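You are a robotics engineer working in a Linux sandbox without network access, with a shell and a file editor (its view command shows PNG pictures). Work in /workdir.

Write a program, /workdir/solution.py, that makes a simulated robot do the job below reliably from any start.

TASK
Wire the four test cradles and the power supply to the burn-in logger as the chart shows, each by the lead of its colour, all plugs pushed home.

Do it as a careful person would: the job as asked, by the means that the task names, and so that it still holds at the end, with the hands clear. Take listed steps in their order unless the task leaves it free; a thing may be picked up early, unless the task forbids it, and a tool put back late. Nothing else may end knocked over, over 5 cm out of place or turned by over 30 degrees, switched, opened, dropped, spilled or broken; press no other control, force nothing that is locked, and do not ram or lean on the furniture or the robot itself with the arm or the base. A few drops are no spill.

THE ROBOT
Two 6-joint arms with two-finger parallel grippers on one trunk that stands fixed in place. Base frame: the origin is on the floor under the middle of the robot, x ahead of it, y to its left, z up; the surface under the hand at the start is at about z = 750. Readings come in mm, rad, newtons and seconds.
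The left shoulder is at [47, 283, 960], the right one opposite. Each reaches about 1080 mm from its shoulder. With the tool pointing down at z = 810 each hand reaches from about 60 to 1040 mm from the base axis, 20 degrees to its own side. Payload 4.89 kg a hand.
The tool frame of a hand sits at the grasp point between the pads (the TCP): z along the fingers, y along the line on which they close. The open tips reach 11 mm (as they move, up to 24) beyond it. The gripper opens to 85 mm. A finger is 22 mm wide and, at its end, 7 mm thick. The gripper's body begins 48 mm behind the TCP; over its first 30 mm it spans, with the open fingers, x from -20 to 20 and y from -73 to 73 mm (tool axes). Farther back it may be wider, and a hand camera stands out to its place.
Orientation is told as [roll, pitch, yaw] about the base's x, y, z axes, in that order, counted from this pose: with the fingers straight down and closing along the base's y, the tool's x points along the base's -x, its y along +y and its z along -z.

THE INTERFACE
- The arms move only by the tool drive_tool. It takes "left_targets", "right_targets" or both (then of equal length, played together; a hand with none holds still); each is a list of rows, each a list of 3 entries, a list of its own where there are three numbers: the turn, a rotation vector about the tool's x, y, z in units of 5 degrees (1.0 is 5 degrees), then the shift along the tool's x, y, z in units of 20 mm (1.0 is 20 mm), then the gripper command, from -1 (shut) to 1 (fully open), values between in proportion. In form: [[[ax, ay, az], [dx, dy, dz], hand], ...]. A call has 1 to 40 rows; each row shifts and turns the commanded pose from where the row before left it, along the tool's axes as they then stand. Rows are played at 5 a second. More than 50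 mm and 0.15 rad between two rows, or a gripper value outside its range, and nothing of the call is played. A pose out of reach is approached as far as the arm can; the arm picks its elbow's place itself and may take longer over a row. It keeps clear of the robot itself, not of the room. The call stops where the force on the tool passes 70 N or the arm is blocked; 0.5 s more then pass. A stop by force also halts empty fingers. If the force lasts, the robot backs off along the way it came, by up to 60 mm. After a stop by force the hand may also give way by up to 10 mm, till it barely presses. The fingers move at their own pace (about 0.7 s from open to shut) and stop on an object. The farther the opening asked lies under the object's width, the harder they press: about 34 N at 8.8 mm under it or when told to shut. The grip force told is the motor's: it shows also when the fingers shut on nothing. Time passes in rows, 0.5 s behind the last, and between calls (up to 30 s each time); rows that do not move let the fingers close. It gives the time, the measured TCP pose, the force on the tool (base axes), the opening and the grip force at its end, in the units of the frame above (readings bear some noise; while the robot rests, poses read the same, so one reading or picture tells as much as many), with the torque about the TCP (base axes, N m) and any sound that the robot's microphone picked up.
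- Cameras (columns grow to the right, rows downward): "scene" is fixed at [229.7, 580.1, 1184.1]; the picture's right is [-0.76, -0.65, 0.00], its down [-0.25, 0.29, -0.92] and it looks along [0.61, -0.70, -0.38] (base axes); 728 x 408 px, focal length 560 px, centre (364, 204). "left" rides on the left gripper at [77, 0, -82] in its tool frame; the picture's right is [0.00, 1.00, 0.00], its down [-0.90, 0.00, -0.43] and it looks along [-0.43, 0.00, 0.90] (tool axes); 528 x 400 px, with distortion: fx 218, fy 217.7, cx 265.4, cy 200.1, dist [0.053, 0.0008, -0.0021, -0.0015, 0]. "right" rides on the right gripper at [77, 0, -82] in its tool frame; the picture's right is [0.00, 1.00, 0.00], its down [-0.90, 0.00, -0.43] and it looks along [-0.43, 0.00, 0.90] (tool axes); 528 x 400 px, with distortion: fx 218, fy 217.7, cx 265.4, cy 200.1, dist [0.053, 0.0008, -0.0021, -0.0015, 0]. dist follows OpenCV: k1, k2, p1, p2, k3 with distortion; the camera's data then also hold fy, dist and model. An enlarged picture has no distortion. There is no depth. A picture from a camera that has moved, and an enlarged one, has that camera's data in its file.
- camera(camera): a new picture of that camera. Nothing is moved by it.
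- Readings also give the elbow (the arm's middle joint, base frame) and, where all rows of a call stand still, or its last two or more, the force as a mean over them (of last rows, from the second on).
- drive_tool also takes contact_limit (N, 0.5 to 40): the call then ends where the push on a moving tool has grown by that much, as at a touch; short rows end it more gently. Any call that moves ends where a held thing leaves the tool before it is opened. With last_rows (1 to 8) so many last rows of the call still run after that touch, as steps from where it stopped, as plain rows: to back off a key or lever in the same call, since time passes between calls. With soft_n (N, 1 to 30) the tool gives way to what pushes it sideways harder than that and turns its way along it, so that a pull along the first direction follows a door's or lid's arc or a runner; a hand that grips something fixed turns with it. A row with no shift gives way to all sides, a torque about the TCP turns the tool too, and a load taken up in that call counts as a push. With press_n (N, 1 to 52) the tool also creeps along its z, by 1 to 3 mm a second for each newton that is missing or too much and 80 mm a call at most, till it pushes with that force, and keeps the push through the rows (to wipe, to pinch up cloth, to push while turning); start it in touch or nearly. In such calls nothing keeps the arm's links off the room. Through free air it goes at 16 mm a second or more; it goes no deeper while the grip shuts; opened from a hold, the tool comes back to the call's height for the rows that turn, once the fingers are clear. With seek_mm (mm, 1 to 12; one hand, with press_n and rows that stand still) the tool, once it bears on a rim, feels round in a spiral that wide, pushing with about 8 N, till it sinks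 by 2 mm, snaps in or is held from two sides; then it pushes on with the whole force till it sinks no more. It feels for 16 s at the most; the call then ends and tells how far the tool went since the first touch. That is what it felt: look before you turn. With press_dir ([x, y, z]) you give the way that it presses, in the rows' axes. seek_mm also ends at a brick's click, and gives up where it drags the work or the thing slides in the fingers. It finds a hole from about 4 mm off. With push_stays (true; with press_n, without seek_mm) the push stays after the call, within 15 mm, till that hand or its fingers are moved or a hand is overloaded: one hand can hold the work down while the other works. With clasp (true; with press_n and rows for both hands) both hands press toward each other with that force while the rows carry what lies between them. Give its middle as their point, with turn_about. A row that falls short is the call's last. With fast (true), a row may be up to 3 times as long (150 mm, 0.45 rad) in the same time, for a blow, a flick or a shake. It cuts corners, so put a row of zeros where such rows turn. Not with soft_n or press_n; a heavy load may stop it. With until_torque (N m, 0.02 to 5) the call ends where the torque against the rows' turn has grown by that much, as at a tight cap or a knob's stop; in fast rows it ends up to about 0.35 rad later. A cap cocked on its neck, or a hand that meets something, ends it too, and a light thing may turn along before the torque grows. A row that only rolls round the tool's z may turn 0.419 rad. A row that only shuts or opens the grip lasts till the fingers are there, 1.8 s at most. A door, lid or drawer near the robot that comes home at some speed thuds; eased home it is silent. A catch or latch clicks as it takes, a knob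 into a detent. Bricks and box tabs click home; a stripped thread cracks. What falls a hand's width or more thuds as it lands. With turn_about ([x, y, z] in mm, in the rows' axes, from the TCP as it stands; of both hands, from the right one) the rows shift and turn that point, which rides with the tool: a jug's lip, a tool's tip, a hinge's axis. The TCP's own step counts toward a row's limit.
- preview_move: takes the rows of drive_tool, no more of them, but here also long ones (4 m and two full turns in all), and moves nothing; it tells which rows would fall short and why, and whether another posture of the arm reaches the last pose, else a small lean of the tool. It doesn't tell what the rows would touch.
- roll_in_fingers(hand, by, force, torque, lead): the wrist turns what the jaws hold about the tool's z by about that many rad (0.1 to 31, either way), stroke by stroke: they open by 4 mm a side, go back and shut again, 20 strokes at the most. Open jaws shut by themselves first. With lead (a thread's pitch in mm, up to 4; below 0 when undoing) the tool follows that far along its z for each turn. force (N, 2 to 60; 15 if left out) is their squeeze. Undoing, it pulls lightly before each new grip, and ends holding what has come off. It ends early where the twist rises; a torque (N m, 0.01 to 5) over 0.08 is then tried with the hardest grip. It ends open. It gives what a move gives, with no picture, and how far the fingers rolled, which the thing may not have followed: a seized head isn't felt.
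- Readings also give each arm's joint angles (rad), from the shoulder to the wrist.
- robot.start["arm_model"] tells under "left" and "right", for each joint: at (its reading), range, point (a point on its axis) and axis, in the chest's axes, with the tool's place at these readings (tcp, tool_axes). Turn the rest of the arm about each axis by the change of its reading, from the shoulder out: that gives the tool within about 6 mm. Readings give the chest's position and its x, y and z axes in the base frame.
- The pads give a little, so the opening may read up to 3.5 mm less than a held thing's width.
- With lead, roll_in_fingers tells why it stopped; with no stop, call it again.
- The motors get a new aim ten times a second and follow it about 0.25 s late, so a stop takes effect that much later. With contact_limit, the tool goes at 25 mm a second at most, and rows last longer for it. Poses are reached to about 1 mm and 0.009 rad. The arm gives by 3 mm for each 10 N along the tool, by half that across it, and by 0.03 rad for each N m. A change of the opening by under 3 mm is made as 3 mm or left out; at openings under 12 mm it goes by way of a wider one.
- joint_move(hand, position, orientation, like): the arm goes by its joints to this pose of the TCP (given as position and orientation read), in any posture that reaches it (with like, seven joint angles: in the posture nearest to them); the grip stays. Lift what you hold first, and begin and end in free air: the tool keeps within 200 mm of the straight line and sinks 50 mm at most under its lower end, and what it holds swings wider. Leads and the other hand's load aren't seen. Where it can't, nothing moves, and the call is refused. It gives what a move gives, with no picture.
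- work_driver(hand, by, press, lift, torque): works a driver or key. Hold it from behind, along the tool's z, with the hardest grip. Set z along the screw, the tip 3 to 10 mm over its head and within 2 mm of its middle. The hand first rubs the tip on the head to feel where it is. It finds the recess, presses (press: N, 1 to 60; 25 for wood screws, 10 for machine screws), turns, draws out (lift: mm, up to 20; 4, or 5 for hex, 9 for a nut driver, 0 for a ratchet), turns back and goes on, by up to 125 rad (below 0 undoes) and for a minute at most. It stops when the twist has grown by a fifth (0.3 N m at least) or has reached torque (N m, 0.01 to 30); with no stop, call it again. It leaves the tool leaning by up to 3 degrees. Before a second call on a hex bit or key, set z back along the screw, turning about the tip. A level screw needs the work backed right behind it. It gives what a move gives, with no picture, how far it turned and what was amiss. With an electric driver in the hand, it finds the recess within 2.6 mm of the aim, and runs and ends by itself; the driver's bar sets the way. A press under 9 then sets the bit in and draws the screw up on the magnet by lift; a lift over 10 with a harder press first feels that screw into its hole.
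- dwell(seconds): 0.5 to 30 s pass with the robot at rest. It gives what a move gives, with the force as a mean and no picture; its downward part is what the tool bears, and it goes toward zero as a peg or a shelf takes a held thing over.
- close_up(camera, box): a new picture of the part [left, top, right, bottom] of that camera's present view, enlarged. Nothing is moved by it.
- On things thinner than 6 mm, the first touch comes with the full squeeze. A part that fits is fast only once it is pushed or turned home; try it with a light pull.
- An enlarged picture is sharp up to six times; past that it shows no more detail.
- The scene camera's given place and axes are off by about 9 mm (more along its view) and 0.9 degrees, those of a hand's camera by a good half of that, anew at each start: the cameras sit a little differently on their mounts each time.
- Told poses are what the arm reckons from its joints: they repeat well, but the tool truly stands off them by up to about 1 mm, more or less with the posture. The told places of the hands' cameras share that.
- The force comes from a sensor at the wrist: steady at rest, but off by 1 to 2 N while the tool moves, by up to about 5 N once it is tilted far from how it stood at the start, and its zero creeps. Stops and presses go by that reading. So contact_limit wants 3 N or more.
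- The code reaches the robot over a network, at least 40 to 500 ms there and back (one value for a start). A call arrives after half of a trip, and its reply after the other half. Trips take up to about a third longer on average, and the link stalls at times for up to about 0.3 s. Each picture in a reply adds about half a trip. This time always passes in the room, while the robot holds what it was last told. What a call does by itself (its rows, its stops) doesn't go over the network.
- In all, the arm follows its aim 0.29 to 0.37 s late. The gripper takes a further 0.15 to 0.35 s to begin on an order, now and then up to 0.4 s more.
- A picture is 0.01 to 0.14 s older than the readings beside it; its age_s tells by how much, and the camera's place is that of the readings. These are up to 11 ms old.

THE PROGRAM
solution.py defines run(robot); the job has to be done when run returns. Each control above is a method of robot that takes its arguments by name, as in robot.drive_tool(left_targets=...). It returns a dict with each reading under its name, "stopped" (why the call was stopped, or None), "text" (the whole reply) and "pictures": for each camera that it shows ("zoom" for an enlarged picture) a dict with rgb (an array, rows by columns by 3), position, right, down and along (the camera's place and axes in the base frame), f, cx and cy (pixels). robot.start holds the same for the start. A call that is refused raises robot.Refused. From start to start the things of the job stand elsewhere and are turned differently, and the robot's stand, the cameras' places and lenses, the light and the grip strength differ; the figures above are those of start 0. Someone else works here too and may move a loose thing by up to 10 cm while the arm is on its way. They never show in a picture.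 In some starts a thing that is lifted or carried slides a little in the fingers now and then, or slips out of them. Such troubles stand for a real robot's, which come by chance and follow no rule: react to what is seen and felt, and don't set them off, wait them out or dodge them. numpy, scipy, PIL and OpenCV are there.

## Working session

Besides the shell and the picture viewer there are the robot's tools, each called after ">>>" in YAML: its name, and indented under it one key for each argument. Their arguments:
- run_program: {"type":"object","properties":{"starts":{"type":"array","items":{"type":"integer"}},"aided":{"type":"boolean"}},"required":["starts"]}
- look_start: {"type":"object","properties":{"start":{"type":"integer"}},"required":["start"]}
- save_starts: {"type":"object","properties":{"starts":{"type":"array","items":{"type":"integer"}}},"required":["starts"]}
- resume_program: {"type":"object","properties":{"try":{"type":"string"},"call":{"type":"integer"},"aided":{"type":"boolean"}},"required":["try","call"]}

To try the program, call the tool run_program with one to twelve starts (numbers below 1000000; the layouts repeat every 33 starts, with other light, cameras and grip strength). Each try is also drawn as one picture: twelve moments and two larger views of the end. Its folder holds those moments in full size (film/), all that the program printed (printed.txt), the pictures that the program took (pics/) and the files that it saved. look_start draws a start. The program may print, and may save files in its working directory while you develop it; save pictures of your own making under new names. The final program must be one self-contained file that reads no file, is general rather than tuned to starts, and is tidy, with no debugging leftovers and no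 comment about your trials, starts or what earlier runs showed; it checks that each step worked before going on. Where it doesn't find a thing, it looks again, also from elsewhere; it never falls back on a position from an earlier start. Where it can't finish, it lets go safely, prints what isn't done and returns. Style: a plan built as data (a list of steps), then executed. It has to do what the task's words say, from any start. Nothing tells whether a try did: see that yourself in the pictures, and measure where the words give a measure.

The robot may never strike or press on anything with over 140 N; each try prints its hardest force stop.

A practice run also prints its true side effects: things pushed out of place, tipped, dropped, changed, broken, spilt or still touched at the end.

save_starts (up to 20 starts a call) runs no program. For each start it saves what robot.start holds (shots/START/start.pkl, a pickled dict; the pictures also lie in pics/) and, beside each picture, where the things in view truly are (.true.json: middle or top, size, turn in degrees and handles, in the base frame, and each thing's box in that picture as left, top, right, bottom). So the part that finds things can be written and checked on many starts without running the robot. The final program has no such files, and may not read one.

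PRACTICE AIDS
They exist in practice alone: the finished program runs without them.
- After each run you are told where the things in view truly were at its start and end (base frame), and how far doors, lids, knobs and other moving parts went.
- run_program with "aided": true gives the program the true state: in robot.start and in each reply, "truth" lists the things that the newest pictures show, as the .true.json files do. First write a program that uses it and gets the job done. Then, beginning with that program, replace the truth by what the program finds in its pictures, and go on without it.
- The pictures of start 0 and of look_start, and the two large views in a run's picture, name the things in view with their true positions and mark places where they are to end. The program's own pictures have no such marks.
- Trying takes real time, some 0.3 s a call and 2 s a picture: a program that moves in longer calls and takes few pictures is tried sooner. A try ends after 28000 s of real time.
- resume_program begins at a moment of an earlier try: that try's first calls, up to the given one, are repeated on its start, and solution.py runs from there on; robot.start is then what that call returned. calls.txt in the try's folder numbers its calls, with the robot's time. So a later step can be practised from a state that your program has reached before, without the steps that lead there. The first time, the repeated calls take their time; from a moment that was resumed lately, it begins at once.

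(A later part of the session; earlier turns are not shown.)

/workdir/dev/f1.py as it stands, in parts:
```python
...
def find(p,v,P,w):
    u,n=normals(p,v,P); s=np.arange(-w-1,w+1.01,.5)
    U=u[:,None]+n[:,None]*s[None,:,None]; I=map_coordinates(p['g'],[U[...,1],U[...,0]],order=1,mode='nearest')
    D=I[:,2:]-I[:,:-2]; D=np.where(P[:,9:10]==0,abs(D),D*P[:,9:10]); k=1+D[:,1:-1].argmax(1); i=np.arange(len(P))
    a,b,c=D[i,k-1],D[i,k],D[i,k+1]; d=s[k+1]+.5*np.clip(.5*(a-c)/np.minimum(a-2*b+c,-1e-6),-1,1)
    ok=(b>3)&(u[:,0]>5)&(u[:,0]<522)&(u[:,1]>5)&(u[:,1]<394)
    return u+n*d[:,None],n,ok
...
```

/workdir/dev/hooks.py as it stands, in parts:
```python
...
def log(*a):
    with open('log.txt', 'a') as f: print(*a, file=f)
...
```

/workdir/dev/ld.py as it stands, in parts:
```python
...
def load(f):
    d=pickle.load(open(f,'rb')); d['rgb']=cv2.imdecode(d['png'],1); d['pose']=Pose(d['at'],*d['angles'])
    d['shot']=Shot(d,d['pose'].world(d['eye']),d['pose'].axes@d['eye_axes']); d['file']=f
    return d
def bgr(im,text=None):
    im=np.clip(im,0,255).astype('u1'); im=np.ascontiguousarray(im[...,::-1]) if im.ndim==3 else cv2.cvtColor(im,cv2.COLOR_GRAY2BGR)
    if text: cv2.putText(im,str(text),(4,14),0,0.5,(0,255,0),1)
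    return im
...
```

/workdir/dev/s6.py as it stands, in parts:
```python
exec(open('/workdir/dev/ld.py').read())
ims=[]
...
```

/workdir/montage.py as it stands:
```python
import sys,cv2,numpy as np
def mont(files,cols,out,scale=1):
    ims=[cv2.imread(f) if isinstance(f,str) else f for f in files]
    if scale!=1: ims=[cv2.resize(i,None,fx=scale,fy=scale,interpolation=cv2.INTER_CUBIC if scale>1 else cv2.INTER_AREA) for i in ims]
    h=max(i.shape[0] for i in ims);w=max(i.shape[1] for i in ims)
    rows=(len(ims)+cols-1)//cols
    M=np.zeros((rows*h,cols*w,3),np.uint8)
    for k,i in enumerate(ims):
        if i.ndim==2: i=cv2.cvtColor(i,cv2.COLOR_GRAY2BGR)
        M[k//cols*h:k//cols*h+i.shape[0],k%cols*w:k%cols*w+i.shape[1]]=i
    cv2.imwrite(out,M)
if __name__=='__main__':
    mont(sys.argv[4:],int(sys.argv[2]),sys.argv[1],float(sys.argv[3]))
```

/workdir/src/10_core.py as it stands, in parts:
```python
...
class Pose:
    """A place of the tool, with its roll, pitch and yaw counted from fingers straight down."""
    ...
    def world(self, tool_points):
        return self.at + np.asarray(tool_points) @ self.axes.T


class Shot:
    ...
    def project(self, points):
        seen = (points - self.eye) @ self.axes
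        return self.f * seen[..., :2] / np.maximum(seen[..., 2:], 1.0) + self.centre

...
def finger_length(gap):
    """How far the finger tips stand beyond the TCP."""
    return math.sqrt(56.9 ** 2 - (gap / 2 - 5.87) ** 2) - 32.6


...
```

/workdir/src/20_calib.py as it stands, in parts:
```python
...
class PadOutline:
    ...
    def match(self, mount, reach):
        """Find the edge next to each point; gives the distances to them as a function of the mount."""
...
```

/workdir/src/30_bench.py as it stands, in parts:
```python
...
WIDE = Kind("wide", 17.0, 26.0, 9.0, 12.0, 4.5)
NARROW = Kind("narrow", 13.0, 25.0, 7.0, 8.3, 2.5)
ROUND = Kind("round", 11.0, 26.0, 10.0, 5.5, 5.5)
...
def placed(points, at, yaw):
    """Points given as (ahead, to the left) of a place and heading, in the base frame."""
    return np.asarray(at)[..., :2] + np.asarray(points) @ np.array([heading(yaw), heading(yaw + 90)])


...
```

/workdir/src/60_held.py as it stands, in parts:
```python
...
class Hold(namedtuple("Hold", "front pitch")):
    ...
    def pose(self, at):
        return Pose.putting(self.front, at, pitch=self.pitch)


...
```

>>> run_program:
  starts: [34,36,40,41,42,43,44,48,49,52,59,65]
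  aided: true

```text
start 34: the program ran to its end; ended at 801 s after 375 calls; force stops 0; side effects: none; picture: runs/013_start34/film.png
truly, at the start (base frame, mm): black lead middle [815.0, 6.0, 752.0]; round black plug middle [831.0, 227.0, 754.0], turned -4.0 degrees; round black plug middle [798.0, -215.0, 754.0], turned 176.0 degrees; red lead middle [776.0, -114.0, 753.0]; narrow red plug middle [741.0, 102.0, 755.0], turned 18.0 degrees; wide red plug middle [784.0, -335.0, 754.0], turned -179.0 degrees; blue lead middle [773.0, 84.0, 752.0]; narrow blue plug middle [818.0, 299.0, 754.0], turned -12.0 degrees; wide blue plug middle [727.0, -133.0, 754.0], turned 168.0 degrees; yellow lead middle [670.0, -135.0, 753.0]; wide yellow plug middle [629.0, 81.0, 754.0], turned 1.0 degrees; narrow yellow plug middle [712.0, -350.0, 754.0], turned -169.0 degrees; white lead middle [662.0, 10.0, 752.0]; wide white plug middle [674.0, 229.0, 754.0], turned -3.0 degrees; narrow white plug middle [649.0, -208.0, 754.0], turned -175.0 degrees; scroll wheel middle [921.0, 210.0, 830.0], turned to -0.0 degrees (shut 0.0, open 360.0)
truly, at the end (base frame, mm): black lead middle [770.0, 143.0, 770.0]; round black plug middle [842.0, 309.0, 792.0], turned -169.0 degrees; round black plug middle [842.0, 5.0, 792.0], turned -91.0 degrees; red lead middle [773.0, 69.0, 779.0]; narrow red plug middle [840.0, 209.0, 792.0], turned 91.0 degrees; wide red plug middle [841.0, -78.0, 792.0], turned -90.0 degrees; blue lead middle [758.0, 62.0, 767.0]; narrow blue plug middle [840.0, 105.0, 792.0], turned -92.0 degrees; wide blue plug middle [841.0, -39.0, 792.0], turned -90.0 degrees; yellow lead middle [728.0, -215.0, 770.0]; wide yellow plug middle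 [841.0, -156.0, 791.0], turned -90.0 degrees; narrow yellow plug middle [840.0, -255.0, 792.0], turned -90.0 degrees; white lead middle [765.0, -214.0, 770.0]; wide white plug middle [841.0, -117.0, 792.0], turned -90.0 degrees; narrow white plug middle [840.0, -360.0, 792.0], turned 89.0 degrees; scroll wheel middle [921.0, 210.0, 830.0], turned to -0.0 degrees (shut 0.0, open 360.0)
truly, parts that move: scroll wheel turns from 0 (shut) to 360 (open) degrees: -0 at the start, -0 to -0 on the way, -0 at the end; right mouse button turns from 0 (shut) to 1 (open) degrees: -0 at the start, -0 to -0 on the way, -0 at the end; left mouse button turns from 0 (shut) to 1 (open) degrees: -0 at the start, -0 to -0 on the way, -0 at the end

start 36: the program ran to its end; ended at 720 s after 349 calls; force stops 0; side effects: none; picture: runs/013_start36/film.png
truly, at the start (base frame, mm): black lead middle [793.0, 33.0, 753.0]; round black plug middle [782.0, 254.0, 754.0], turned 4.0 degrees; round black plug middle [805.0, -188.0, 755.0], turned -175.0 degrees; red lead middle [775.0, -57.0, 752.0]; narrow red plug middle [746.0, 160.0, 754.0], turned 15.0 degrees; wide red plug middle [792.0, -278.0, 754.0], turned 179.0 degrees; blue lead middle [727.0, -2.0, 752.0]; narrow blue plug middle [720.0, 219.0, 754.0], turned 2.0 degrees; wide blue plug middle [733.0, -223.0, 754.0], turned -178.0 degrees; yellow lead middle [778.0, -156.0, 753.0]; wide yellow plug middle [822.0, 58.0, 754.0], turned -8.0 degrees; narrow yellow plug middle [756.0, -369.0, 754.0], turned -170.0 degrees; white lead middle [645.0, -73.0, 752.0]; wide white plug middle [678.0, 146.0, 754.0], turned -8.0 degrees; narrow white plug middle [613.0, -291.0, 754.0], turned 172.0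 degrees; scroll wheel middle [920.0, -255.0, 830.0], turned to -0.0 degrees (shut 0.0, open 360.0)
truly, at the end (base frame, mm): black lead middle [769.0, 146.0, 772.0]; round black plug middle [841.0, 309.0, 792.0], turned -88.0 degrees; round black plug middle [842.0, 5.0, 791.0], turned 1.0 degrees; red lead middle [759.0, 20.0, 763.0]; narrow red plug middle [738.0, 203.0, 756.0], turned -18.0 degrees; wide red plug middle [841.0, -78.0, 792.0], turned -90.0 degrees; blue lead middle [741.0, 29.0, 770.0]; narrow blue plug middle [840.0, 105.0, 792.0], turned -92.0 degrees; wide blue plug middle [841.0, -39.0, 792.0], turned -89.0 degrees; yellow lead middle [748.0, -144.0, 770.0]; wide yellow plug middle [773.0, -156.0, 760.0], turned -81.0 degrees; narrow yellow plug middle [839.0, -253.0, 791.0], turned -96.0 degrees; white lead middle [754.0, -218.0, 768.0]; wide white plug middle [841.0, -117.0, 792.0], turned -90.0 degrees; narrow white plug middle [840.0, -360.0, 792.0], turned -90.0 degrees; scroll wheel middle [921.0, 210.0, 830.0], turned to -0.0 degrees (shut 0.0, open 360.0)
truly, parts that move: scroll wheel turns from 0 (shut) to 360 (open) degrees: -0 at the start, -0 to -0 on the way, -0 at the end; right mouse button turns from 0 (shut) to 1 (open) degrees: -0 at the start, -0 to -0 on the way, -0 at the end; left mouse button turns from 0 (shut) to 1 (open) degrees: -0 at the start, -0 to -0 on the way, -0 at the end; yellow thumb button slides from 0 (shut) to 1 (open) mm: -0 at the start, -0 to -0 on the way, -0 at the end
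not done: the wide yellow plug is not in its socket
not done: the narrow red plug is not in its socket

start 40: the program ran to its end; ended at 606 s after 325 calls; force stops 0; side effects: none; picture: runs/013_start40/film.png
truly, at the start (base frame, mm): black lead middle [830.0, -38.0, 752.0]; round black plug middle [828.0, 184.0, 754.0], turned 0.0 degrees; round black plug middle [832.0, -260.0, 754.0], turned -180.0 degrees; red lead middle [796.0, 29.0, 752.0]; narrow red plug middle [816.0, 248.0, 754.0], turned -5.0 degrees; wide red plug middle [776.0, -192.0, 754.0], turned 175.0 degrees; blue lead middle [723.0, 62.0, 752.0]; narrow blue plug middle [715.0, 282.0, 754.0], turned 2.0 degrees; wide blue plug middle [730.0, -160.0, 754.0], turned -178.0 degrees; yellow lead middle [683.0, -185.0, 752.0]; wide yellow plug middle [710.0, 35.0, 754.0], turned -7.0 degrees; narrow yellow plug middle [656.0, -404.0, 754.0], turned 176.0 degrees; white lead middle [661.0, -90.0, 753.0]; wide white plug middle [637.0, 130.0, 754.0], turned 5.0 degrees; narrow white plug middle [723.0, -298.0, 754.0], turned -152.0 degrees; scroll wheel middle [920.0, -360.0, 830.0], turned to -0.0 degrees (shut 0.0, open 360.0)
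truly, at the end (base frame, mm): black lead middle [802.0, 42.0, 766.0]; round black plug middle [824.0, 200.0, 755.0], turned -160.0 degrees; round black plug middle [842.0, 5.0, 792.0], turned -90.0 degrees; red lead middle [757.0, 62.0, 769.0]; narrow red plug middle [840.0, 209.0, 792.0], turned -90.0 degrees; wide red plug middle [841.0, -78.0, 792.0], turned -90.0 degrees; blue lead middle [740.0, 40.0, 771.0]; narrow blue plug middle [840.0, 105.0, 792.0], turned -90.0 degrees; wide blue plug middle [841.0, -39.0, 792.0], turned -90.0 degrees; yellow lead middle [713.0, -178.0, 763.0]; wide yellow plug middle [741.0, -94.0, 758.0], turned -21.0 degrees; narrow yellow plug middle [840.0, -255.0, 792.0], turned -90.0 degrees; white lead middle [741.0, -238.0, 770.0]; wide white plug middle [841.0, -117.0, 792.0], turned -90.0 degrees; narrow white plug middle [840.0, -361.0, 792.0], turned -90.0 degrees; scroll wheel middle [921.0, 210.0, 830.0], turned to -0.0 degrees (shut 0.0, open 360.0)
truly, parts that move: scroll wheel turns from 0 (shut) to 360 (open) degrees: -0 at the start, -0 to -0 on the way, -0 at the end; right mouse button turns from 0 (shut) to 1 (open) degrees: -0 at the start, -0 to -0 on the way, -0 at the end; left mouse button turns from 0 (shut) to 1 (open) degrees: -0 at the start, -0 to -0 on the way, -0 at the end; yellow thumb button slides from 0 (shut) to 1 (open) mm: -0 at the start, -0 to -0 on the way, -0 at the end
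not done: the round black plug is not in its socket
not done: the wide yellow plug is not in its socket

start 41: the program ran to its end; ended at 679 s after 339 calls; force stops 0; side effects: none; picture: runs/013_start41/film.png
truly, at the start (base frame, mm): black lead middle [874.0, 36.0, 752.0]; round black plug middle [878.0, 258.0, 754.0], turned -1.0 degrees; round black plug middle [871.0, -186.0, 754.0], turned 179.0 degrees; red lead middle [851.0, -61.0, 752.0]; narrow red plug middle [859.0, 159.0, 754.0], turned 1.0 degrees; wide red plug middle [834.0, -282.0, 754.0], turned 175.0 degrees; blue lead middle [790.0, 7.0, 752.0]; narrow blue plug middle [797.0, 228.0, 754.0], turned -2.0 degrees; wide blue plug middle [782.0, -214.0, 754.0], turned 178.0 degrees; yellow lead middle [752.0, -218.0, 753.0]; wide yellow plug middle [693.0, -7.0, 754.0], turned 14.0 degrees; narrow yellow plug middle [796.0, -432.0, 754.0], turned -165.0 degrees; white lead middle [724.0, -5.0, 752.0]; wide white plug middle [714.0, 214.0, 754.0], turned -2.0 degrees; narrow white plug middle [710.0, -221.0, 754.0], turned -180.0 degrees
truly, at the end (base frame, mm): black lead middle [771.0, 108.0, 762.0]; round black plug middle [891.0, 258.0, 792.0], turned -86.0 degrees; round black plug middle [789.0, -83.0, 755.0], turned -147.0 degrees; red lead middle [816.0, 6.0, 768.0]; narrow red plug middle [890.0, 159.0, 792.0], turned -88.0 degrees; wide red plug middle [891.0, -128.0, 791.0], turned -92.0 degrees; blue lead middle [804.0, -11.0, 770.0]; narrow blue plug middle [890.0, 55.0, 792.0], turned -91.0 degrees; wide blue plug middle [891.0, -89.0, 792.0], turned -89.0 degrees; yellow lead middle [778.0, -266.0, 771.0]; wide yellow plug middle [891.0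, -206.0, 792.0], turned -90.0 degrees; narrow yellow plug middle [890.0, -305.0, 792.0], turned -90.0 degrees; white lead middle [804.0, -265.0, 769.0]; wide white plug middle [891.0, -167.0, 791.0], turned -89.0 degrees; narrow white plug middle [890.0, -410.0, 792.0], turned -90.0 degrees; scroll wheel middle [971.0, 160.0, 830.0], turned to -0.0 degrees (shut 0.0, open 360.0)
truly, parts that move: scroll wheel turns from 0 (shut) to 360 (open) degrees: -0 at the start, -0 to -0 on the way, -0 at the end; right mouse button turns from 0 (shut) to 1 (open) degrees: -0 at the start, -0 to -0 on the way, -0 at the end; left mouse button turns from 0 (shut) to 1 (open) degrees: -0 at the start, -0 to -0 on the way, -0 at the end; yellow thumb button slides from 0 (shut) to 1 (open) mm: -0 at the start, -0 to -0 on the way, -0 at the end
not done: the round black plug is not in its socket

start 42: the program ran to its end; ended at 73 s after 43 calls; force stops 0; side effects: none; picture: runs/013_start42/film.png
truly, at the start (base frame, mm): black lead middle [787.0, 165.0, 752.0]; round black plug middle [789.0, 386.0, 754.0], turned -1.0 degrees; round black plug middle [786.0, -54.0, 754.0], turned -170.0 degrees; red lead middle [762.0, 12.0, 753.0]; narrow red plug middle [756.0, 232.0, 754.0], turned 1.0 degrees; wide red plug middle [766.0, -210.0, 754.0], turned -178.0 degrees; blue lead middle [792.0, 73.0, 753.0]; narrow blue plug middle [773.0, 292.0, 754.0], turned 5.0 degrees; wide blue plug middle [807.0, -148.0, 754.0], turned -176.0 degrees; yellow lead middle [765.0, -114.0, 752.0]; wide yellow plug middle [705.0, 100.0, 754.0], turned 15.0 degrees; narrow yellow plug middle [825.0, -326.0, 754.0], turned -164.0 degrees; white lead middle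 [698.0, -41.0, 752.0]; wide white plug middle [673.0, 179.0, 754.0], turned 7.0 degrees; narrow white plug middle [724.0, -260.0, 754.0], turned -173.0 degrees; scroll wheel middle [920.0, -260.0, 830.0], turned to -0.0 degrees (shut 0.0, open 360.0)
truly, at the end (base frame, mm): black lead middle [787.0, 165.0, 752.0]; round black plug middle [789.0, 386.0, 754.0], turned -1.0 degrees; round black plug middle [786.0, -54.0, 754.0], turned -170.0 degrees; red lead middle [761.0, 12.0, 753.0]; narrow red plug middle [756.0, 232.0, 754.0], turned 1.0 degrees; wide red plug middle [766.0, -210.0, 754.0], turned -178.0 degrees; blue lead middle [755.0, 83.0, 755.0]; narrow blue plug middle [774.0, 292.0, 754.0], turned 9.0 degrees; wide blue plug middle [798.0, -111.0, 755.0], turned -149.0 degrees; yellow lead middle [765.0, -114.0, 752.0]; wide yellow plug middle [705.0, 100.0, 754.0], turned 15.0 degrees; narrow yellow plug middle [825.0, -326.0, 754.0], turned -164.0 degrees; white lead middle [698.0, -41.0, 752.0]; wide white plug middle [673.0, 179.0, 754.0], turned 7.0 degrees; narrow white plug middle [724.0, -260.0, 754.0], turned -173.0 degrees; right mouse button middle [928.0, -137.0, 833.0], turned to -0.0 degrees (shut 0.0, open 1.0)
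truly, parts that move: scroll wheel turns from 0 (shut) to 360 (open) degrees: -0 at the start, -0 to -0 on the way, -0 at the end; right mouse button turns from 0 (shut) to 1 (open) degrees: -0 at the start, -0 to -0 on the way, -0 at the end; left mouse button turns from 0 (shut) to 1 (open) degrees: -0 at the start, -0 to -0 on the way, -0 at the end

    reply = getattr(self.robot, control)(**arguments)
    return self._answer()
           ~~~~~~~~~~~~^^
Refused: the box must be [left, top, right, bottom]

start 43: the program ran to its end; ended at 657 s after 358 calls; force stops 0; side effects: none; picture: runs/013_start43/film.png
truly, at the start (base frame, mm): black lead middle [884.0, -157.0, 752.0]; round black plug middle [882.0, 65.0, 754.0], turned 0.0 degrees; round black plug middle [884.0, -379.0, 754.0], turned -179.0 degrees; red lead middle [859.0, -227.0, 752.0]; narrow red plug middle [869.0, -8.0, 754.0], turned 1.0 degrees; wide red plug middle [845.0, -447.0, 754.0], turned 178.0 degrees; blue lead middle [830.0, -64.0, 753.0]; narrow blue plug middle [784.0, 152.0, 754.0], turned 12.0 degrees; wide blue plug middle [856.0, -282.0, 757.0], turned 173.0 degrees; yellow lead middle [733.0, -258.0, 753.0]; wide yellow plug middle [759.0, -38.0, 754.0], turned -4.0 degrees; narrow yellow plug middle [710.0, -477.0, 754.0], turned 175.0 degrees; white lead middle [749.0, -145.0, 752.0]; wide white plug middle [723.0, 75.0, 754.0], turned 6.0 degrees; narrow white plug middle [774.0, -364.0, 754.0], turned -173.0 degrees; scroll wheel middle [970.0, -460.0, 830.0], turned to -0.0 degrees (shut 0.0, open 360.0)
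truly, at the end (base frame, mm): black lead middle [885.0, -157.0, 752.0]; round black plug middle [891.0, 65.0, 754.0], turned -3.0 degrees; round black plug middle [887.0, -378.0, 754.0], turned -179.0 degrees; red lead middle [822.0, -59.0, 775.0]; narrow red plug middle [890.0, 110.0, 792.0], turned 92.0 degrees; wide red plug middle [891.0, -178.0, 792.0], turned -90.0 degrees; blue lead middle [794.0, -98.0, 767.0]; narrow blue plug middle [890.0, 5.0, 792.0], turned -90.0 degrees; wide blue plug middle [891.0, -139.0, 792.0], turned -89.0 degrees; yellow lead middle [835.0, -275.0, 769.0]; wide yellow plug middle [891.0, -255.0, 792.0], turned -91.0 degrees; narrow yellow plug middle [787.0, -414.0, 760.0], turned 35.0 degrees; white lead middle [836.0, -294.0, 778.0]; wide white plug middle [891.0, -217.0, 792.0], turned -90.0 degrees; narrow white plug middle [890.0, -460.0, 792.0], turned -91.0 degrees; scroll wheel middle [970.0, 110.0, 830.0], turned to -0.0 degrees (shut 0.0, open 360.0)
truly, parts that move: scroll wheel turns from 0 (shut) to 360 (open) degrees: -0 at the start, -0 to -0 on the way, -0 at the end; right mouse button turns from 0 (shut) to 1 (open) degrees: -0 at the start, -0 to -0 on the way, -0 at the end; left mouse button turns from 0 (shut) to 1 (open) degrees: -0 at the start, -0 to -0 on the way, -0 at the end; yellow thumb button slides from 0 (shut) to 1 (open) mm: -0 at the start, -0 to -0 on the way, -0 at the end
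not done: the round black plug is not in its socket
not done: the round black plug is not in its socket
not done: the narrow yellow plug is not in its socket

start 44: the program ran to its end; ended at 563 s after 289 calls; force stops 1, the hardest at 87 N; side effects: none; picture: runs/013_start44/film.png
truly, at the start (base frame, mm): black lead middle [873.0, -71.0, 753.0]; round black plug middle [860.0, 150.0, 754.0], turned 3.0 degrees; round black plug middle [878.0, -292.0, 754.0], turned -178.0 degrees; red lead middle [869.0, -133.0, 752.0]; narrow red plug middle [894.0, 85.0, 754.0], turned -10.0 degrees; wide red plug middle [863.0, -355.0, 754.0], turned 179.0 degrees; blue lead middle [795.0, 50.0, 752.0]; narrow blue plug middle [799.0, 271.0, 754.0], turned -1.0 degrees; wide blue plug middle [790.0, -171.0, 754.0], turned 179.0 degrees; yellow lead middle [772.0, -156.0, 755.0]; wide yellow plug middle [767.0, 51.0, 755.0], turned 22.0 degrees; narrow yellow plug middle [745.0, -366.0, 754.0], turned -171.0 degrees; white lead middle [738.0, -58.0, 752.0]; wide white plug middle [683.0, 157.0, 754.0], turned 14.0 degrees; narrow white plug middle [791.0, -271.0, 754.0], turned -172.0 degrees
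truly, at the end (base frame, mm): black lead middle [808.0, 104.0, 770.0]; round black plug middle [892.0, 260.0, 792.0], turned -90.0 degrees; round black plug middle [891.0, -45.0, 793.0], turned -91.0 degrees; red lead middle [809.0, 10.0, 766.0]; narrow red plug middle [890.0, 159.0, 792.0], turned -90.0 degrees; wide red plug middle [891.0, -128.0, 792.0], turned -90.0 degrees; blue lead middle [800.0, 17.0, 768.0]; narrow blue plug middle [890.0, 55.0, 792.0], turned -90.0 degrees; wide blue plug middle [891.0, -89.0, 792.0], turned -90.0 degrees; yellow lead middle [805.0, -246.0, 768.0]; wide yellow plug middle [891.0, -206.0, 792.0], turned -90.0 degrees; narrow yellow plug middle [889.0, -306.0, 791.0], turned -88.0 degrees; white lead middle [793.0, -298.0, 769.0]; wide white plug middle [891.0, -167.0, 792.0], turned -90.0 degrees; narrow white plug middle [890.0, -411.0, 792.0], turned -90.0 degrees; scroll wheel middle [970.0, -305.0, 830.0], turned to -0.0 degrees (shut 0.0, open 360.0)
truly, parts that move: scroll wheel turns from 0 (shut) to 360 (open) degrees: -0 at the start, -0 to -0 on the way, -0 at the end; right mouse button turns from 0 (shut) to 1 (open) degrees: -0 at the start, -0 to -0 on the way, -0 at the end; yellow speed button slides from 0 (shut) to 1 (open) mm: -0 at the start, -0 to -0 on the way, -0 at the end; left mouse button turns from 0 (shut) to 1 (open) degrees: -0 at the start, -0 to -0 on the way, -0 at the end

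start 48: the program ran to its end; ended at 1194 s after 501 calls; force stops 0; side effects: none; picture: runs/013_start48/film.png
truly, at the start (base frame, mm): black lead middle [878.0, -90.0, 752.0]; round black plug middle [879.0, 132.0, 754.0], turned 0.0 degrees; round black plug middle [877.0, -312.0, 754.0], turned 180.0 degrees; red lead middle [859.0, -170.0, 752.0]; narrow red plug middle [871.0, 50.0, 754.0], turned -3.0 degrees; wide red plug middle [847.0, -391.0, 754.0], turned 177.0 degrees; blue lead middle [801.0, -43.0, 752.0]; narrow blue plug middle [801.0, 177.0, 754.0], turned 0.0 degrees; wide blue plug middle [800.0, -265.0, 754.0], turned 180.0 degrees; yellow lead middle [727.0, -158.0, 752.0]; wide yellow plug middle [747.0, 59.0, 754.0], turned 10.0 degrees; narrow yellow plug middle [714.0, -375.0, 754.0], turned 174.0 degrees; white lead middle [755.0, -134.0, 753.0]; wide white plug middle [700.0, 80.0, 754.0], turned 9.0 degrees; narrow white plug middle [805.0, -348.0, 754.0], turned -166.0 degrees; scroll wheel middle [971.0, 160.0, 830.0], turned to -0.0 degrees (shut 0.0, open 360.0)
truly, at the end (base frame, mm): black lead middle [867.0, -6.0, 764.0]; round black plug middle [884.0, 159.0, 754.0], turned 13.0 degrees; round black plug middle [891.0, -45.0, 792.0], turned -90.0 degrees; red lead middle [813.0, 2.0, 769.0]; narrow red plug middle [890.0, 159.0, 792.0], turned -89.0 degrees; wide red plug middle [891.0, -128.0, 792.0], turned -91.0 degrees; blue lead middle [788.0, -21.0, 769.0]; narrow blue plug middle [890.0, 56.0, 792.0], turned -95.0 degrees; wide blue plug middle [891.0, -89.0, 791.0], turned -90.0 degrees; yellow lead middle [825.0, -225.0, 770.0]; wide yellow plug middle [837.0, -241.0, 760.0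], turned -62.0 degrees; narrow yellow plug middle [890.0, -306.0, 792.0], turned -90.0 degrees; white lead middle [791.0, -290.0, 769.0]; wide white plug middle [891.0, -167.0, 791.0], turned -90.0 degrees; narrow white plug middle [890.0, -411.0, 792.0], turned -90.0 degrees; scroll wheel middle [971.0, 160.0, 830.0], turned to -0.0 degrees (shut 0.0, open 360.0)
truly, parts that move: scroll wheel turns from 0 (shut) to 360 (open) degrees: -0 at the start, -0 to -0 on the way, -0 at the end; right mouse button turns from 0 (shut) to 1 (open) degrees: -0 at the start, -0 to -0 on the way, -0 at the end; left mouse button turns from 0 (shut) to 1 (open) degrees: -0 at the start, -0 to -0 on the way, -0 at the end
not done: the round black plug is not in its socket
not done: the wide yellow plug is not in its socket

start 49: the program ran to its end; ended at 773 s after 384 calls; force stops 0; side effects: none; picture: runs/013_start49/film.png
truly, at the start (base frame, mm): black lead middle [863.0, 7.0, 752.0]; round black plug middle [873.0, 229.0, 754.0], turned -3.0 degrees; round black plug middle [852.0, -214.0, 754.0], turned 177.0 degrees; red lead middle [804.0, -223.0, 752.0]; narrow red plug middle [828.0, -4.0, 754.0], turned -6.0 degrees; wide red plug middle [780.0, -443.0, 754.0], turned 174.0 degrees; blue lead middle [800.0, -48.0, 753.0]; narrow blue plug middle [798.0, 173.0, 754.0], turned 0.0 degrees; wide blue plug middle [806.0, -269.0, 757.0], turned -178.0 degrees; yellow lead middle [773.0, -150.0, 753.0]; wide yellow plug middle [730.0, 55.0, 755.0], turned 36.0 degrees; narrow yellow plug middle [767.0, -367.0, 754.0], turned -177.0 degrees; white lead middle [747.0, -53.0, 752.0]; wide white plug middle [752.0, 161.0, 754.0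], turned 13.0 degrees; narrow white plug middle [743.0, -268.0, 754.0], turned -178.0 degrees; scroll wheel middle [970.0, -305.0, 830.0], turned to -0.0 degrees (shut 0.0, open 360.0)
truly, at the end (base frame, mm): black lead middle [844.0, 52.0, 762.0]; round black plug middle [889.0, 236.0, 754.0], turned 14.0 degrees; round black plug middle [892.0, -45.0, 792.0], turned -90.0 degrees; red lead middle [804.0, 11.0, 768.0]; narrow red plug middle [890.0, 159.0, 792.0], turned -90.0 degrees; wide red plug middle [891.0, -128.0, 792.0], turned -90.0 degrees; blue lead middle [788.0, -48.0, 769.0]; narrow blue plug middle [890.0, 54.0, 792.0], turned -89.0 degrees; wide blue plug middle [891.0, -89.0, 792.0], turned -90.0 degrees; yellow lead middle [780.0, -273.0, 769.0]; wide yellow plug middle [891.0, -206.0, 792.0], turned -90.0 degrees; narrow yellow plug middle [890.0, -305.0, 792.0], turned -90.0 degrees; white lead middle [809.0, -262.0, 774.0]; wide white plug middle [891.0, -167.0, 792.0], turned -89.0 degrees; narrow white plug middle [890.0, -410.0, 793.0], turned 90.0 degrees; scroll wheel middle [971.0, 160.0, 830.0], turned to -0.0 degrees (shut 0.0, open 360.0)
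truly, parts that move: scroll wheel turns from 0 (shut) to 360 (open) degrees: -0 at the start, -0 to -0 on the way, -0 at the end; right mouse button turns from 0 (shut) to 1 (open) degrees: -0 at the start, -0 to -0 on the way, -0 at the end; left mouse button turns from 0 (shut) to 1 (open) degrees: -0 at the start, -0 to -0 on the way, -0 at the end
not done: the round black plug is not in its socket

start 52: the program ran to its end; ended at 636 s after 322 calls; force stops 0; side effects: none; picture: runs/013_start52/film.png
truly, at the start (base frame, mm): black lead middle [825.0, 73.0, 752.0]; round black plug middle [828.0, 295.0, 754.0], turned -1.0 degrees; round black plug middle [823.0, -149.0, 754.0], turned 179.0 degrees; red lead middle [781.0, -92.0, 752.0]; narrow red plug middle [780.0, 128.0, 754.0], turned 0.0 degrees; wide red plug middle [782.0, -314.0, 754.0], turned -180.0 degrees; blue lead middle [741.0, 113.0, 752.0]; narrow blue plug middle [731.0, 333.0, 754.0], turned 3.0 degrees; wide blue plug middle [751.0, -108.0, 754.0], turned -177.0 degrees; yellow lead middle [699.0, -65.0, 752.0]; wide yellow plug middle [653.0, 152.0, 754.0], turned 12.0 degrees; narrow yellow plug middle [743.0, -281.0, 754.0], turned -168.0 degrees; white lead middle [721.0, 15.0, 752.0]; wide white plug middle [706.0, 236.0, 754.0], turned 3.0 degrees; narrow white plug middle [752.0, -203.0, 754.0], turned -168.0 degrees; scroll wheel middle [921.0, 260.0, 830.0], turned to -0.0 degrees (shut 0.0, open 360.0)
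truly, at the end (base frame, mm): black lead middle [778.0, 220.0, 772.0]; round black plug middle [842.0, 360.0, 792.0], turned -90.0 degrees; round black plug middle [837.0, 62.0, 782.0], turned -19.0 degrees; red lead middle [756.0, 111.0, 766.0]; narrow red plug middle [840.0, 260.0, 792.0], turned -90.0 degrees; wide red plug middle [841.0, -28.0, 792.0], turned -90.0 degrees; blue lead middle [750.0, 107.0, 769.0]; narrow blue plug middle [840.0, 155.0, 792.0], turned -90.0 degrees; wide blue plug middle [841.0, 10.0, 792.0], turned -90.0 degrees; yellow lead middle [728.0, -164.0, 771.0]; wide yellow plug middle [841.0, -106.0, 792.0], turned -90.0 degrees; narrow yellow plug middle [840.0, -205.0, 792.0], turned -90.0 degrees; white lead middle [741.0, -186.0, 770.0]; wide white plug middle [841.0, -67.0, 792.0], turned -90.0 degrees; narrow white plug middle [840.0, -310.0, 792.0], turned -90.0 degrees; scroll wheel middle [921.0, 260.0, 830.0], turned to -0.0 degrees (shut 0.0, open 360.0)
truly, parts that move: scroll wheel turns from 0 (shut) to 360 (open) degrees: -0 at the start, -0 to -0 on the way, -0 at the end; right mouse button turns from 0 (shut) to 1 (open) degrees: -0 at the start, -0 to -0 on the way, -0 at the end; left mouse button turns from 0 (shut) to 1 (open) degrees: -0 at the start, -0 to -0 on the way, -0 at the end; yellow thumb button slides from 0 (shut) to 1 (open) mm: -0 at the start, -0 to -0 on the way, -0 at the end
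not done: the round black plug is not in its socket

start 59: the program ran to its end; ended at 713 s after 307 calls; force stops 0; side effects: none; picture: runs/013_start59/film.png
truly, at the start (base frame, mm): black lead middle [799.0, 25.0, 754.0]; round black plug middle [799.0, 246.0, 754.0], turned 0.0 degrees; round black plug middle [827.0, -193.0, 754.0], turned -163.0 degrees; red lead middle [798.0, -164.0, 753.0]; narrow red plug middle [820.0, 54.0, 755.0], turned -8.0 degrees; wide red plug middle [780.0, -384.0, 754.0], turned 175.0 degrees; blue lead middle [804.0, -51.0, 754.0]; narrow blue plug middle [820.0, 168.0, 754.0], turned -4.0 degrees; wide blue plug middle [818.0, -268.0, 755.0], turned -163.0 degrees; yellow lead middle [726.0, -75.0, 752.0]; wide yellow plug middle [720.0, 147.0, 754.0], turned 2.0 degrees; narrow yellow plug middle [732.0, -295.0, 754.0], turned -178.0 degrees; white lead middle [689.0, 84.0, 752.0]; wide white plug middle [736.0, 301.0, 754.0], turned -12.0 degrees; narrow white plug middle [643.0, -131.0, 754.0], turned 168.0 degrees; scroll wheel middle [921.0, 210.0, 830.0], turned to -0.0 degrees (shut 0.0, open 360.0)
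truly, at the end (base frame, mm): black lead middle [777.0, 140.0, 768.0]; round black plug middle [842.0, 309.0, 792.0], turned -89.0 degrees; round black plug middle [842.0, 4.0, 792.0], turned -88.0 degrees; red lead middle [783.0, -47.0, 768.0]; narrow red plug middle [752.0, -40.0, 758.0], turned 62.0 degrees; wide red plug middle [841.0, -78.0, 792.0], turned -90.0 degrees; blue lead middle [777.0, -28.0, 763.0]; narrow blue plug middle [777.0, 80.0, 756.0], turned -55.0 degrees; wide blue plug middle [841.0, -39.0, 792.0], turned -90.0 degrees; yellow lead middle [731.0, -189.0, 769.0]; wide yellow plug middle [841.0, -156.0, 792.0], turned -90.0 degrees; narrow yellow plug middle [840.0, -256.0, 792.0], turned -90.0 degrees; white lead middle [741.0, -241.0, 772.0]; wide white plug middle [841.0, -117.0, 792.0], turned -90.0 degrees; narrow white plug middle [840.0, -360.0, 792.0], turned -90.0 degrees; scroll wheel middle [921.0, 210.0, 830.0], turned to -0.0 degrees (shut 0.0, open 360.0)
truly, parts that move: scroll wheel turns from 0 (shut) to 360 (open) degrees: -0 at the start, -0 to -0 on the way, -0 at the end; right mouse button turns from 0 (shut) to 1 (open) degrees: -0 at the start, -0 to -0 on the way, -0 at the end; left mouse button turns from 0 (shut) to 1 (open) degrees: -0 at the start, -0 to -0 on the way, -0 at the end; yellow thumb button slides from 0 (shut) to 1 (open) mm: -0 at the start, -0 to -0 on the way, -0 at the end
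not done: the narrow red plug is not in its socket
not done: the narrow blue plug is not in its socket

start 65: the program ran to its end; ended at 532 s after 274 calls; force stops 0; side effects: none; picture: runs/013_start65/film.png
truly, at the start (base frame, mm): black lead middle [771.0, 106.0, 753.0]; round black plug middle [785.0, 326.0, 754.0], turned 2.0 degrees; round black plug middle [715.0, -106.0, 754.0], turned 159.0 degrees; red lead middle [812.0, 28.0, 753.0]; narrow red plug middle [816.0, 248.0, 754.0], turned -2.0 degrees; wide red plug middle [832.0, -191.0, 754.0], turned -167.0 degrees; blue lead middle [810.0, -50.0, 752.0]; narrow blue plug middle [828.0, 169.0, 754.0], turned -5.0 degrees; wide blue plug middle [786.0, -269.0, 754.0], turned 175.0 degrees; yellow lead middle [754.0, 13.0, 752.0]; wide yellow plug middle [754.0, 234.0, 754.0], turned 0.0 degrees; narrow yellow plug middle [753.0, -208.0, 754.0], turned 180.0 degrees; white lead middle [657.0, 90.0, 752.0]; wide white plug middle [677.0, 311.0, 754.0], turned -5.0 degrees; narrow white plug middle [638.0, -129.0, 754.0], turned 175.0 degrees; scroll wheel middle [920.0, -310.0, 830.0], turned to -0.0 degrees (shut 0.0, open 360.0)
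truly, at the end (base frame, mm): black lead middle [759.0, 206.0, 769.0]; round black plug middle [842.0, 360.0, 792.0], turned -90.0 degrees; round black plug middle [842.0, 55.0, 792.0], turned -90.0 degrees; red lead middle [779.0, 84.0, 779.0]; narrow red plug middle [840.0, 259.0, 792.0], turned -89.0 degrees; wide red plug middle [841.0, -29.0, 792.0], turned -89.0 degrees; blue lead middle [805.0, 13.0, 762.0]; narrow blue plug middle [832.0, 169.0, 754.0], turned 19.0 degrees; wide blue plug middle [841.0, 11.0, 792.0], turned -90.0 degrees; yellow lead middle [744.0, -123.0, 768.0]; wide yellow plug middle [841.0, -106.0, 792.0], turned -90.0 degrees; narrow yellow plug middle [840.0, -205.0, 792.0], turned -89.0 degrees; white lead middle [741.0, -190.0, 770.0]; wide white plug middle [841.0, -67.0, 792.0], turned -90.0 degrees; narrow white plug middle [840.0, -310.0, 791.0], turned -90.0 degrees; scroll wheel middle [921.0, 260.0, 830.0], turned to -0.0 degrees (shut 0.0, open 360.0)
truly, parts that move: scroll wheel turns from 0 (shut) to 360 (open) degrees: -0 at the start, -0 to -0 on the way, -0 at the end; right mouse button turns from 0 (shut) to 1 (open) degrees: -0 at the start, -0 to -0 on the way, -0 at the end; left mouse button turns from 0 (shut) to 1 (open) degrees: -0 at the start, -0 to -0 on the way, -0 at the end; yellow thumb button slides from 0 (shut) to 1 (open) mm: -0 at the start, -0 to -0 on the way, -0 at the end
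not done: the narrow blue plug is not in its socket
```

```bash
cd /workdir; cat > sm.py <<'E'
import sys,re,glob
# one token for each attempt:  colour+kind:how:outcome
SH={'the fingers closed on':'gap','the fingers met something on their way down':'MET','the plug was held back':'HELD','the plug slipped out':'SLIP','the plug did not go in':'NOTIN','there is no room for the fingers':'NOROOM','the plug is not where it was':'GONE','the plug was not found':'NOTFOUND',"that was the lead's other plug":'OTHER','there is no free spot for the plug':'NOSPOT','arm was held up on its way':'ARM'}
for run in sorted(sum((glob.glob(a) for a in sys.argv[1:]),[])):
    out=[]; cur=None; end=''
    for l in open(run+'/log.txt'):
        m=re.match(r'=== #(\d+) .* step (\w+) (\w+) y=(\S+)',l)
        if m:
            cur=dict(n=m[1],who={'black':'K','red':'R','blue':'B','yellow':'Y','white':'W'}[m[2]]+(m[3][0] if m[3]!='round' else 'lr'[float(m[4])<150]),how='',res='',x=''); out.append(cur)
        elif l.startswith('END'): end=l.strip()
        elif l.startswith('Traceback'): end='CRASH'; out.append(dict(n='',who='CRASH',how='',res='x',x=''))
        elif l.startswith('!!!') and not l.startswith('!!! do'): out.append(dict(n='',who=l.strip(),how='',res='x',x=''))
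        elif cur is None: continue
        elif l.startswith('> grip'): cur['how']='F' if 'FIRM' in l else 'c' if ' w4 ' in l else 's' if 'shift' in l else ''
        elif l.startswith('> close') and 'EDGE' in l: cur['x']+='e'
        elif 'seek_mm' in l: cur['x']+='~'
        elif 'pop' in l and 'heard' in l: cur['x']+='POP'
        elif 'thud' in l and 'heard' in l: cur['x']+='THUD'
        elif l.startswith('!!! do'):
            t=l[8:].strip()
            for k,v in SH.items(): t=t.replace(k,v)
            cur['res']=t.replace(' mm','').replace(' ','')
    print(run.split('start')[1]+':',' '.join(('%s%s%s'%(c['who'],c['how'] if c['how']!='F' else '+' if not c['res'] else 'F',c['x'])+(':%s#%s'%(c['res'],c['n']) if c['res'] else '')) for c in out))
E
python sm.py 'runs/013_*'
```

```text
34: Bns Bn+ Kls:gap0.0#57 Rw+ Kr+ Klse Kl+e Bw+ Rns Rns Rn+ Yn+ Ww+ Wnse Wnse Wnse Wnse Wnse Wnse Wnse Wn+ Yw+
36: KrF:theleftARM#25 Rw+ Kl+ Ywc YwF:gap19.2#81 Yn+ BwF:HELD#112 Bn+ BwF~~:NOTIN#146 Rnse:OTHER#170 Krc Kr+ Ww+ RnFe:OTHER#229 Bw+ Wn+ RnFe:OTHER#269 YwF~~:NOTIN#274 Ywc:SLIP#300 YwF:OTHER#316 RnFe:OTHER#322 YwF:OTHER#327 RnFe:OTHER#333 YwF:OTHER#338 RnFe:OTHER#344
40: Krs Kr+ Kl:NOROOM#57 Rw+ Rns Rn+ Kle:NOROOM#112 Bw+ Wn+ Bn+ Yws YwF:gap19.2#187 Kl:NOROOM#200 Yn+ Ww+ YwF:gap19.2#240 Kle:NOROOM#253 YwF:gap19.2#258 Kle:NOROOM#271 YwF:gap19.2#276 Kl:GONE#289 YwF:gap19.2#294 Kle:NOROOM#307 YwF:gap19.2#312
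41: Krs:MET#25 Kls Kl+ Rns Rn+ Rw+ Yn+ Bns:gap0.0#136 KrF:HELD#148 Bw+ Bnc Bn+ Ww+ Wns Wn+ Yw+ Krc:HELD#286 Krc:MET#303 Krc:HELD#316 KrF:GONE#333
42: Bws Bw+ CRASH:x#
43: Krs:gap0.0#25 Kls:gap0.0#37 BwF:MET#50 Rw+ Kls:gap0.0#79 RnF:theleftARM#92 BwF:MET#99 Wn+ Kr:NOROOM#127 Bn+ Wws Ww+ Kls:gap0.0#184 Rn+ Kr:NOROOM#216 Bw+ Yw+ Ynse:OTHER#257 Kr:NOROOM#262 Kls:gap0.0#267 Ynse Ynse:OTHER#294 Kl:GONE#299 Kr:NOROOM#304 Ynse:OTHER#309 Kl:NOROOM#314 Kr:NOROOM#319 Ynse Ynse:OTHER#338 Kl:NOROOM#343 Kr:NOROOM#348 Ynse:OTHER#353
44: Kr:NOROOM#25 Rws Rw+ Kls Kl+ Rnc Rn+ Bn+ Wn+ Yws:SLIP#166 Kr+ Bw+ Yn+ Ww+ Yws Yw+
48: Krs Kr+ Rw+ Kls:gap0.0#78 Rns Rn+ Bn+ Kl:GONE#142 Wn+ Bw+ YwF~~:NOTIN#184 YnF:gap8.8#210 Ywse Yws:OTHER#238 Kl:GONE#244 Wws Ww+ Ywse Ywse Ywse Ywse Ywse Ywse Ywse Ywse Ywse Ywse Ywse Ywse YwF:OTHER#463 Kl:GONE#469 Yn+ Kl:GONE#491 Kl:GONE#496
49: Kls:MET#25 Rn+ Kr+ Bws Bw+ Bn+ Kls:gap0.0#125 Rw+ Yn+ Ww+ Wnse Wnse Wnse Wnse Wnse WnF:gap9.2#260 Yws Yws Yw+ Kls:gap0.0#321 Kls:gap0.0#333 WnF:gap15.2#345 Kle:NOROOM#357 Wn+ Kle:NOROOM#379
52: Kls Kl+ Rn+~ Rwc Rw+ KrFe~~:NOTIN#110 KrF:HELD#137 Bws Bw+ Wn+ Yn+ Bn+ KrF:HELD#237 Wws Ww+ Yw+ Krc:GONE#304 Krs:GONE#310 Krc:GONE#316
59: Krs Kr+ Bnc BnFe:OTHER#74 Kl+ Rns Rns:gap14.9#113 Rw+ Bws Bw+ Ww+ Yn+ Yw+ Bnse:OTHER#229 Wn+ Rn:NOROOM#253 Bnse:OTHER#259 Rn:NOROOM#265 Bnse:OTHER#271 Rn:NOROOM#277 Bnse:OTHER#283 Rn:NOROOM#289 Bnse:OTHER#295 Rn:NOROOM#301
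65: Rwc Rw+ Bnc:gap0.0#58 Bw+ Rns Rn+ Yn+ Kl+ Yws Yw+ Bn:NOROOM#189 Kr+ Bn:NOROOM#214 Ww+ Wn+ Bn:NOROOM#256 Bn:NOROOM#262 Bn:NOROOM#268
```

```bash
cd /workdir; cat > dev/vf.py <<'E'
exec(open('/workdir/dev/ld.py').read())
import re
# usage: vf.py RUNPREFIX cols start:call ...   close picture of that attempt, with plug and fingers; robot at the bottom
ims=[]
for a in sys.argv[3:]:
    st,n=a.split(':'); run='runs/%s_start%s'%(sys.argv[1],st)
    L=open(run+'/log.txt').read(); blk=L[L.index('=== #%s '%n):]; blk=blk[:blk.find('\n===',5)] if '\n===' in blk[5:] else blk
    pic=re.search(r'pic (p\d+_look_closely_.)',blk)
    if not pic: continue
    d=load(run+'/'+pic[1]+'.pk'); im=bgr(d['rgb']); sh=d['shot']
    def poly(P,c): cv2.polylines(im,[np.round(sh.project(np.array(P))*16).astype('i4')],True,c,1,cv2.LINE_AA,4)
    m=re.search(r'> close (.)-(\w+)\((\S+),(\S+),(\S+)\|(\d.\d+)( EDGE)?',blk); txt=''
    if m:
        k=dict(w=WIDE,n=NARROW,r=ROUND)[m[1]]; w=9 if m[7] else k.width; txt=m[1]+' '+m[6]+(m[7] or '')
        P=placed([[0,w/2],[-k.length,w/2],[-k.length,-w/2],[0,-w/2],[k.shell+4,0]],np.array([float(m[3]),float(m[4])]),float(m[5]))
        poly(np.c_[P,[754.5]*5],(255,0,255))
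        g=re.findall(r'> grip \S+ (\w+) (\w+) w(\d+) open(\S+) \[(.*?)\] \[(.*?)\]',blk[m.end():])
        if g:
            g=g[-1]; pose=Pose(np.array(g[4].split(),float),*np.array(g[5].split(),float)); txt+=' %s r%.0f p%.0f'%(g[1],*pose.angles[:2])
            for s in (1,-1): poly(pose.world([[x,s*(float(g[3])/2+y),finger_length(float(g[2]))] for x,y in ((-11,0),(11,0),(11,7),(-11,7))]),(255,255,0))
    im=np.ascontiguousarray(im[::-1,::-1][30:370,50:478]); r=re.search(r'!!! do: (.*)',blk)
    cv2.putText(im,a+' '+txt,(4,14),0,0.5,(0,255,0),1); cv2.putText(im,r[1] if r else '',(4,332),0,0.5,(0,255,0),1); ims.append(im)
mont(ims,int(sys.argv[2]),'v/a.png',0.93)
E
python dev/vf.py 013 4 34:57 43:25 43:37 43:127 49:25 49:125 48:78 48:142 41:25 41:136 65:58 65:189 40:57 44:25 59:113 59:253
```

```text
(no output)
```

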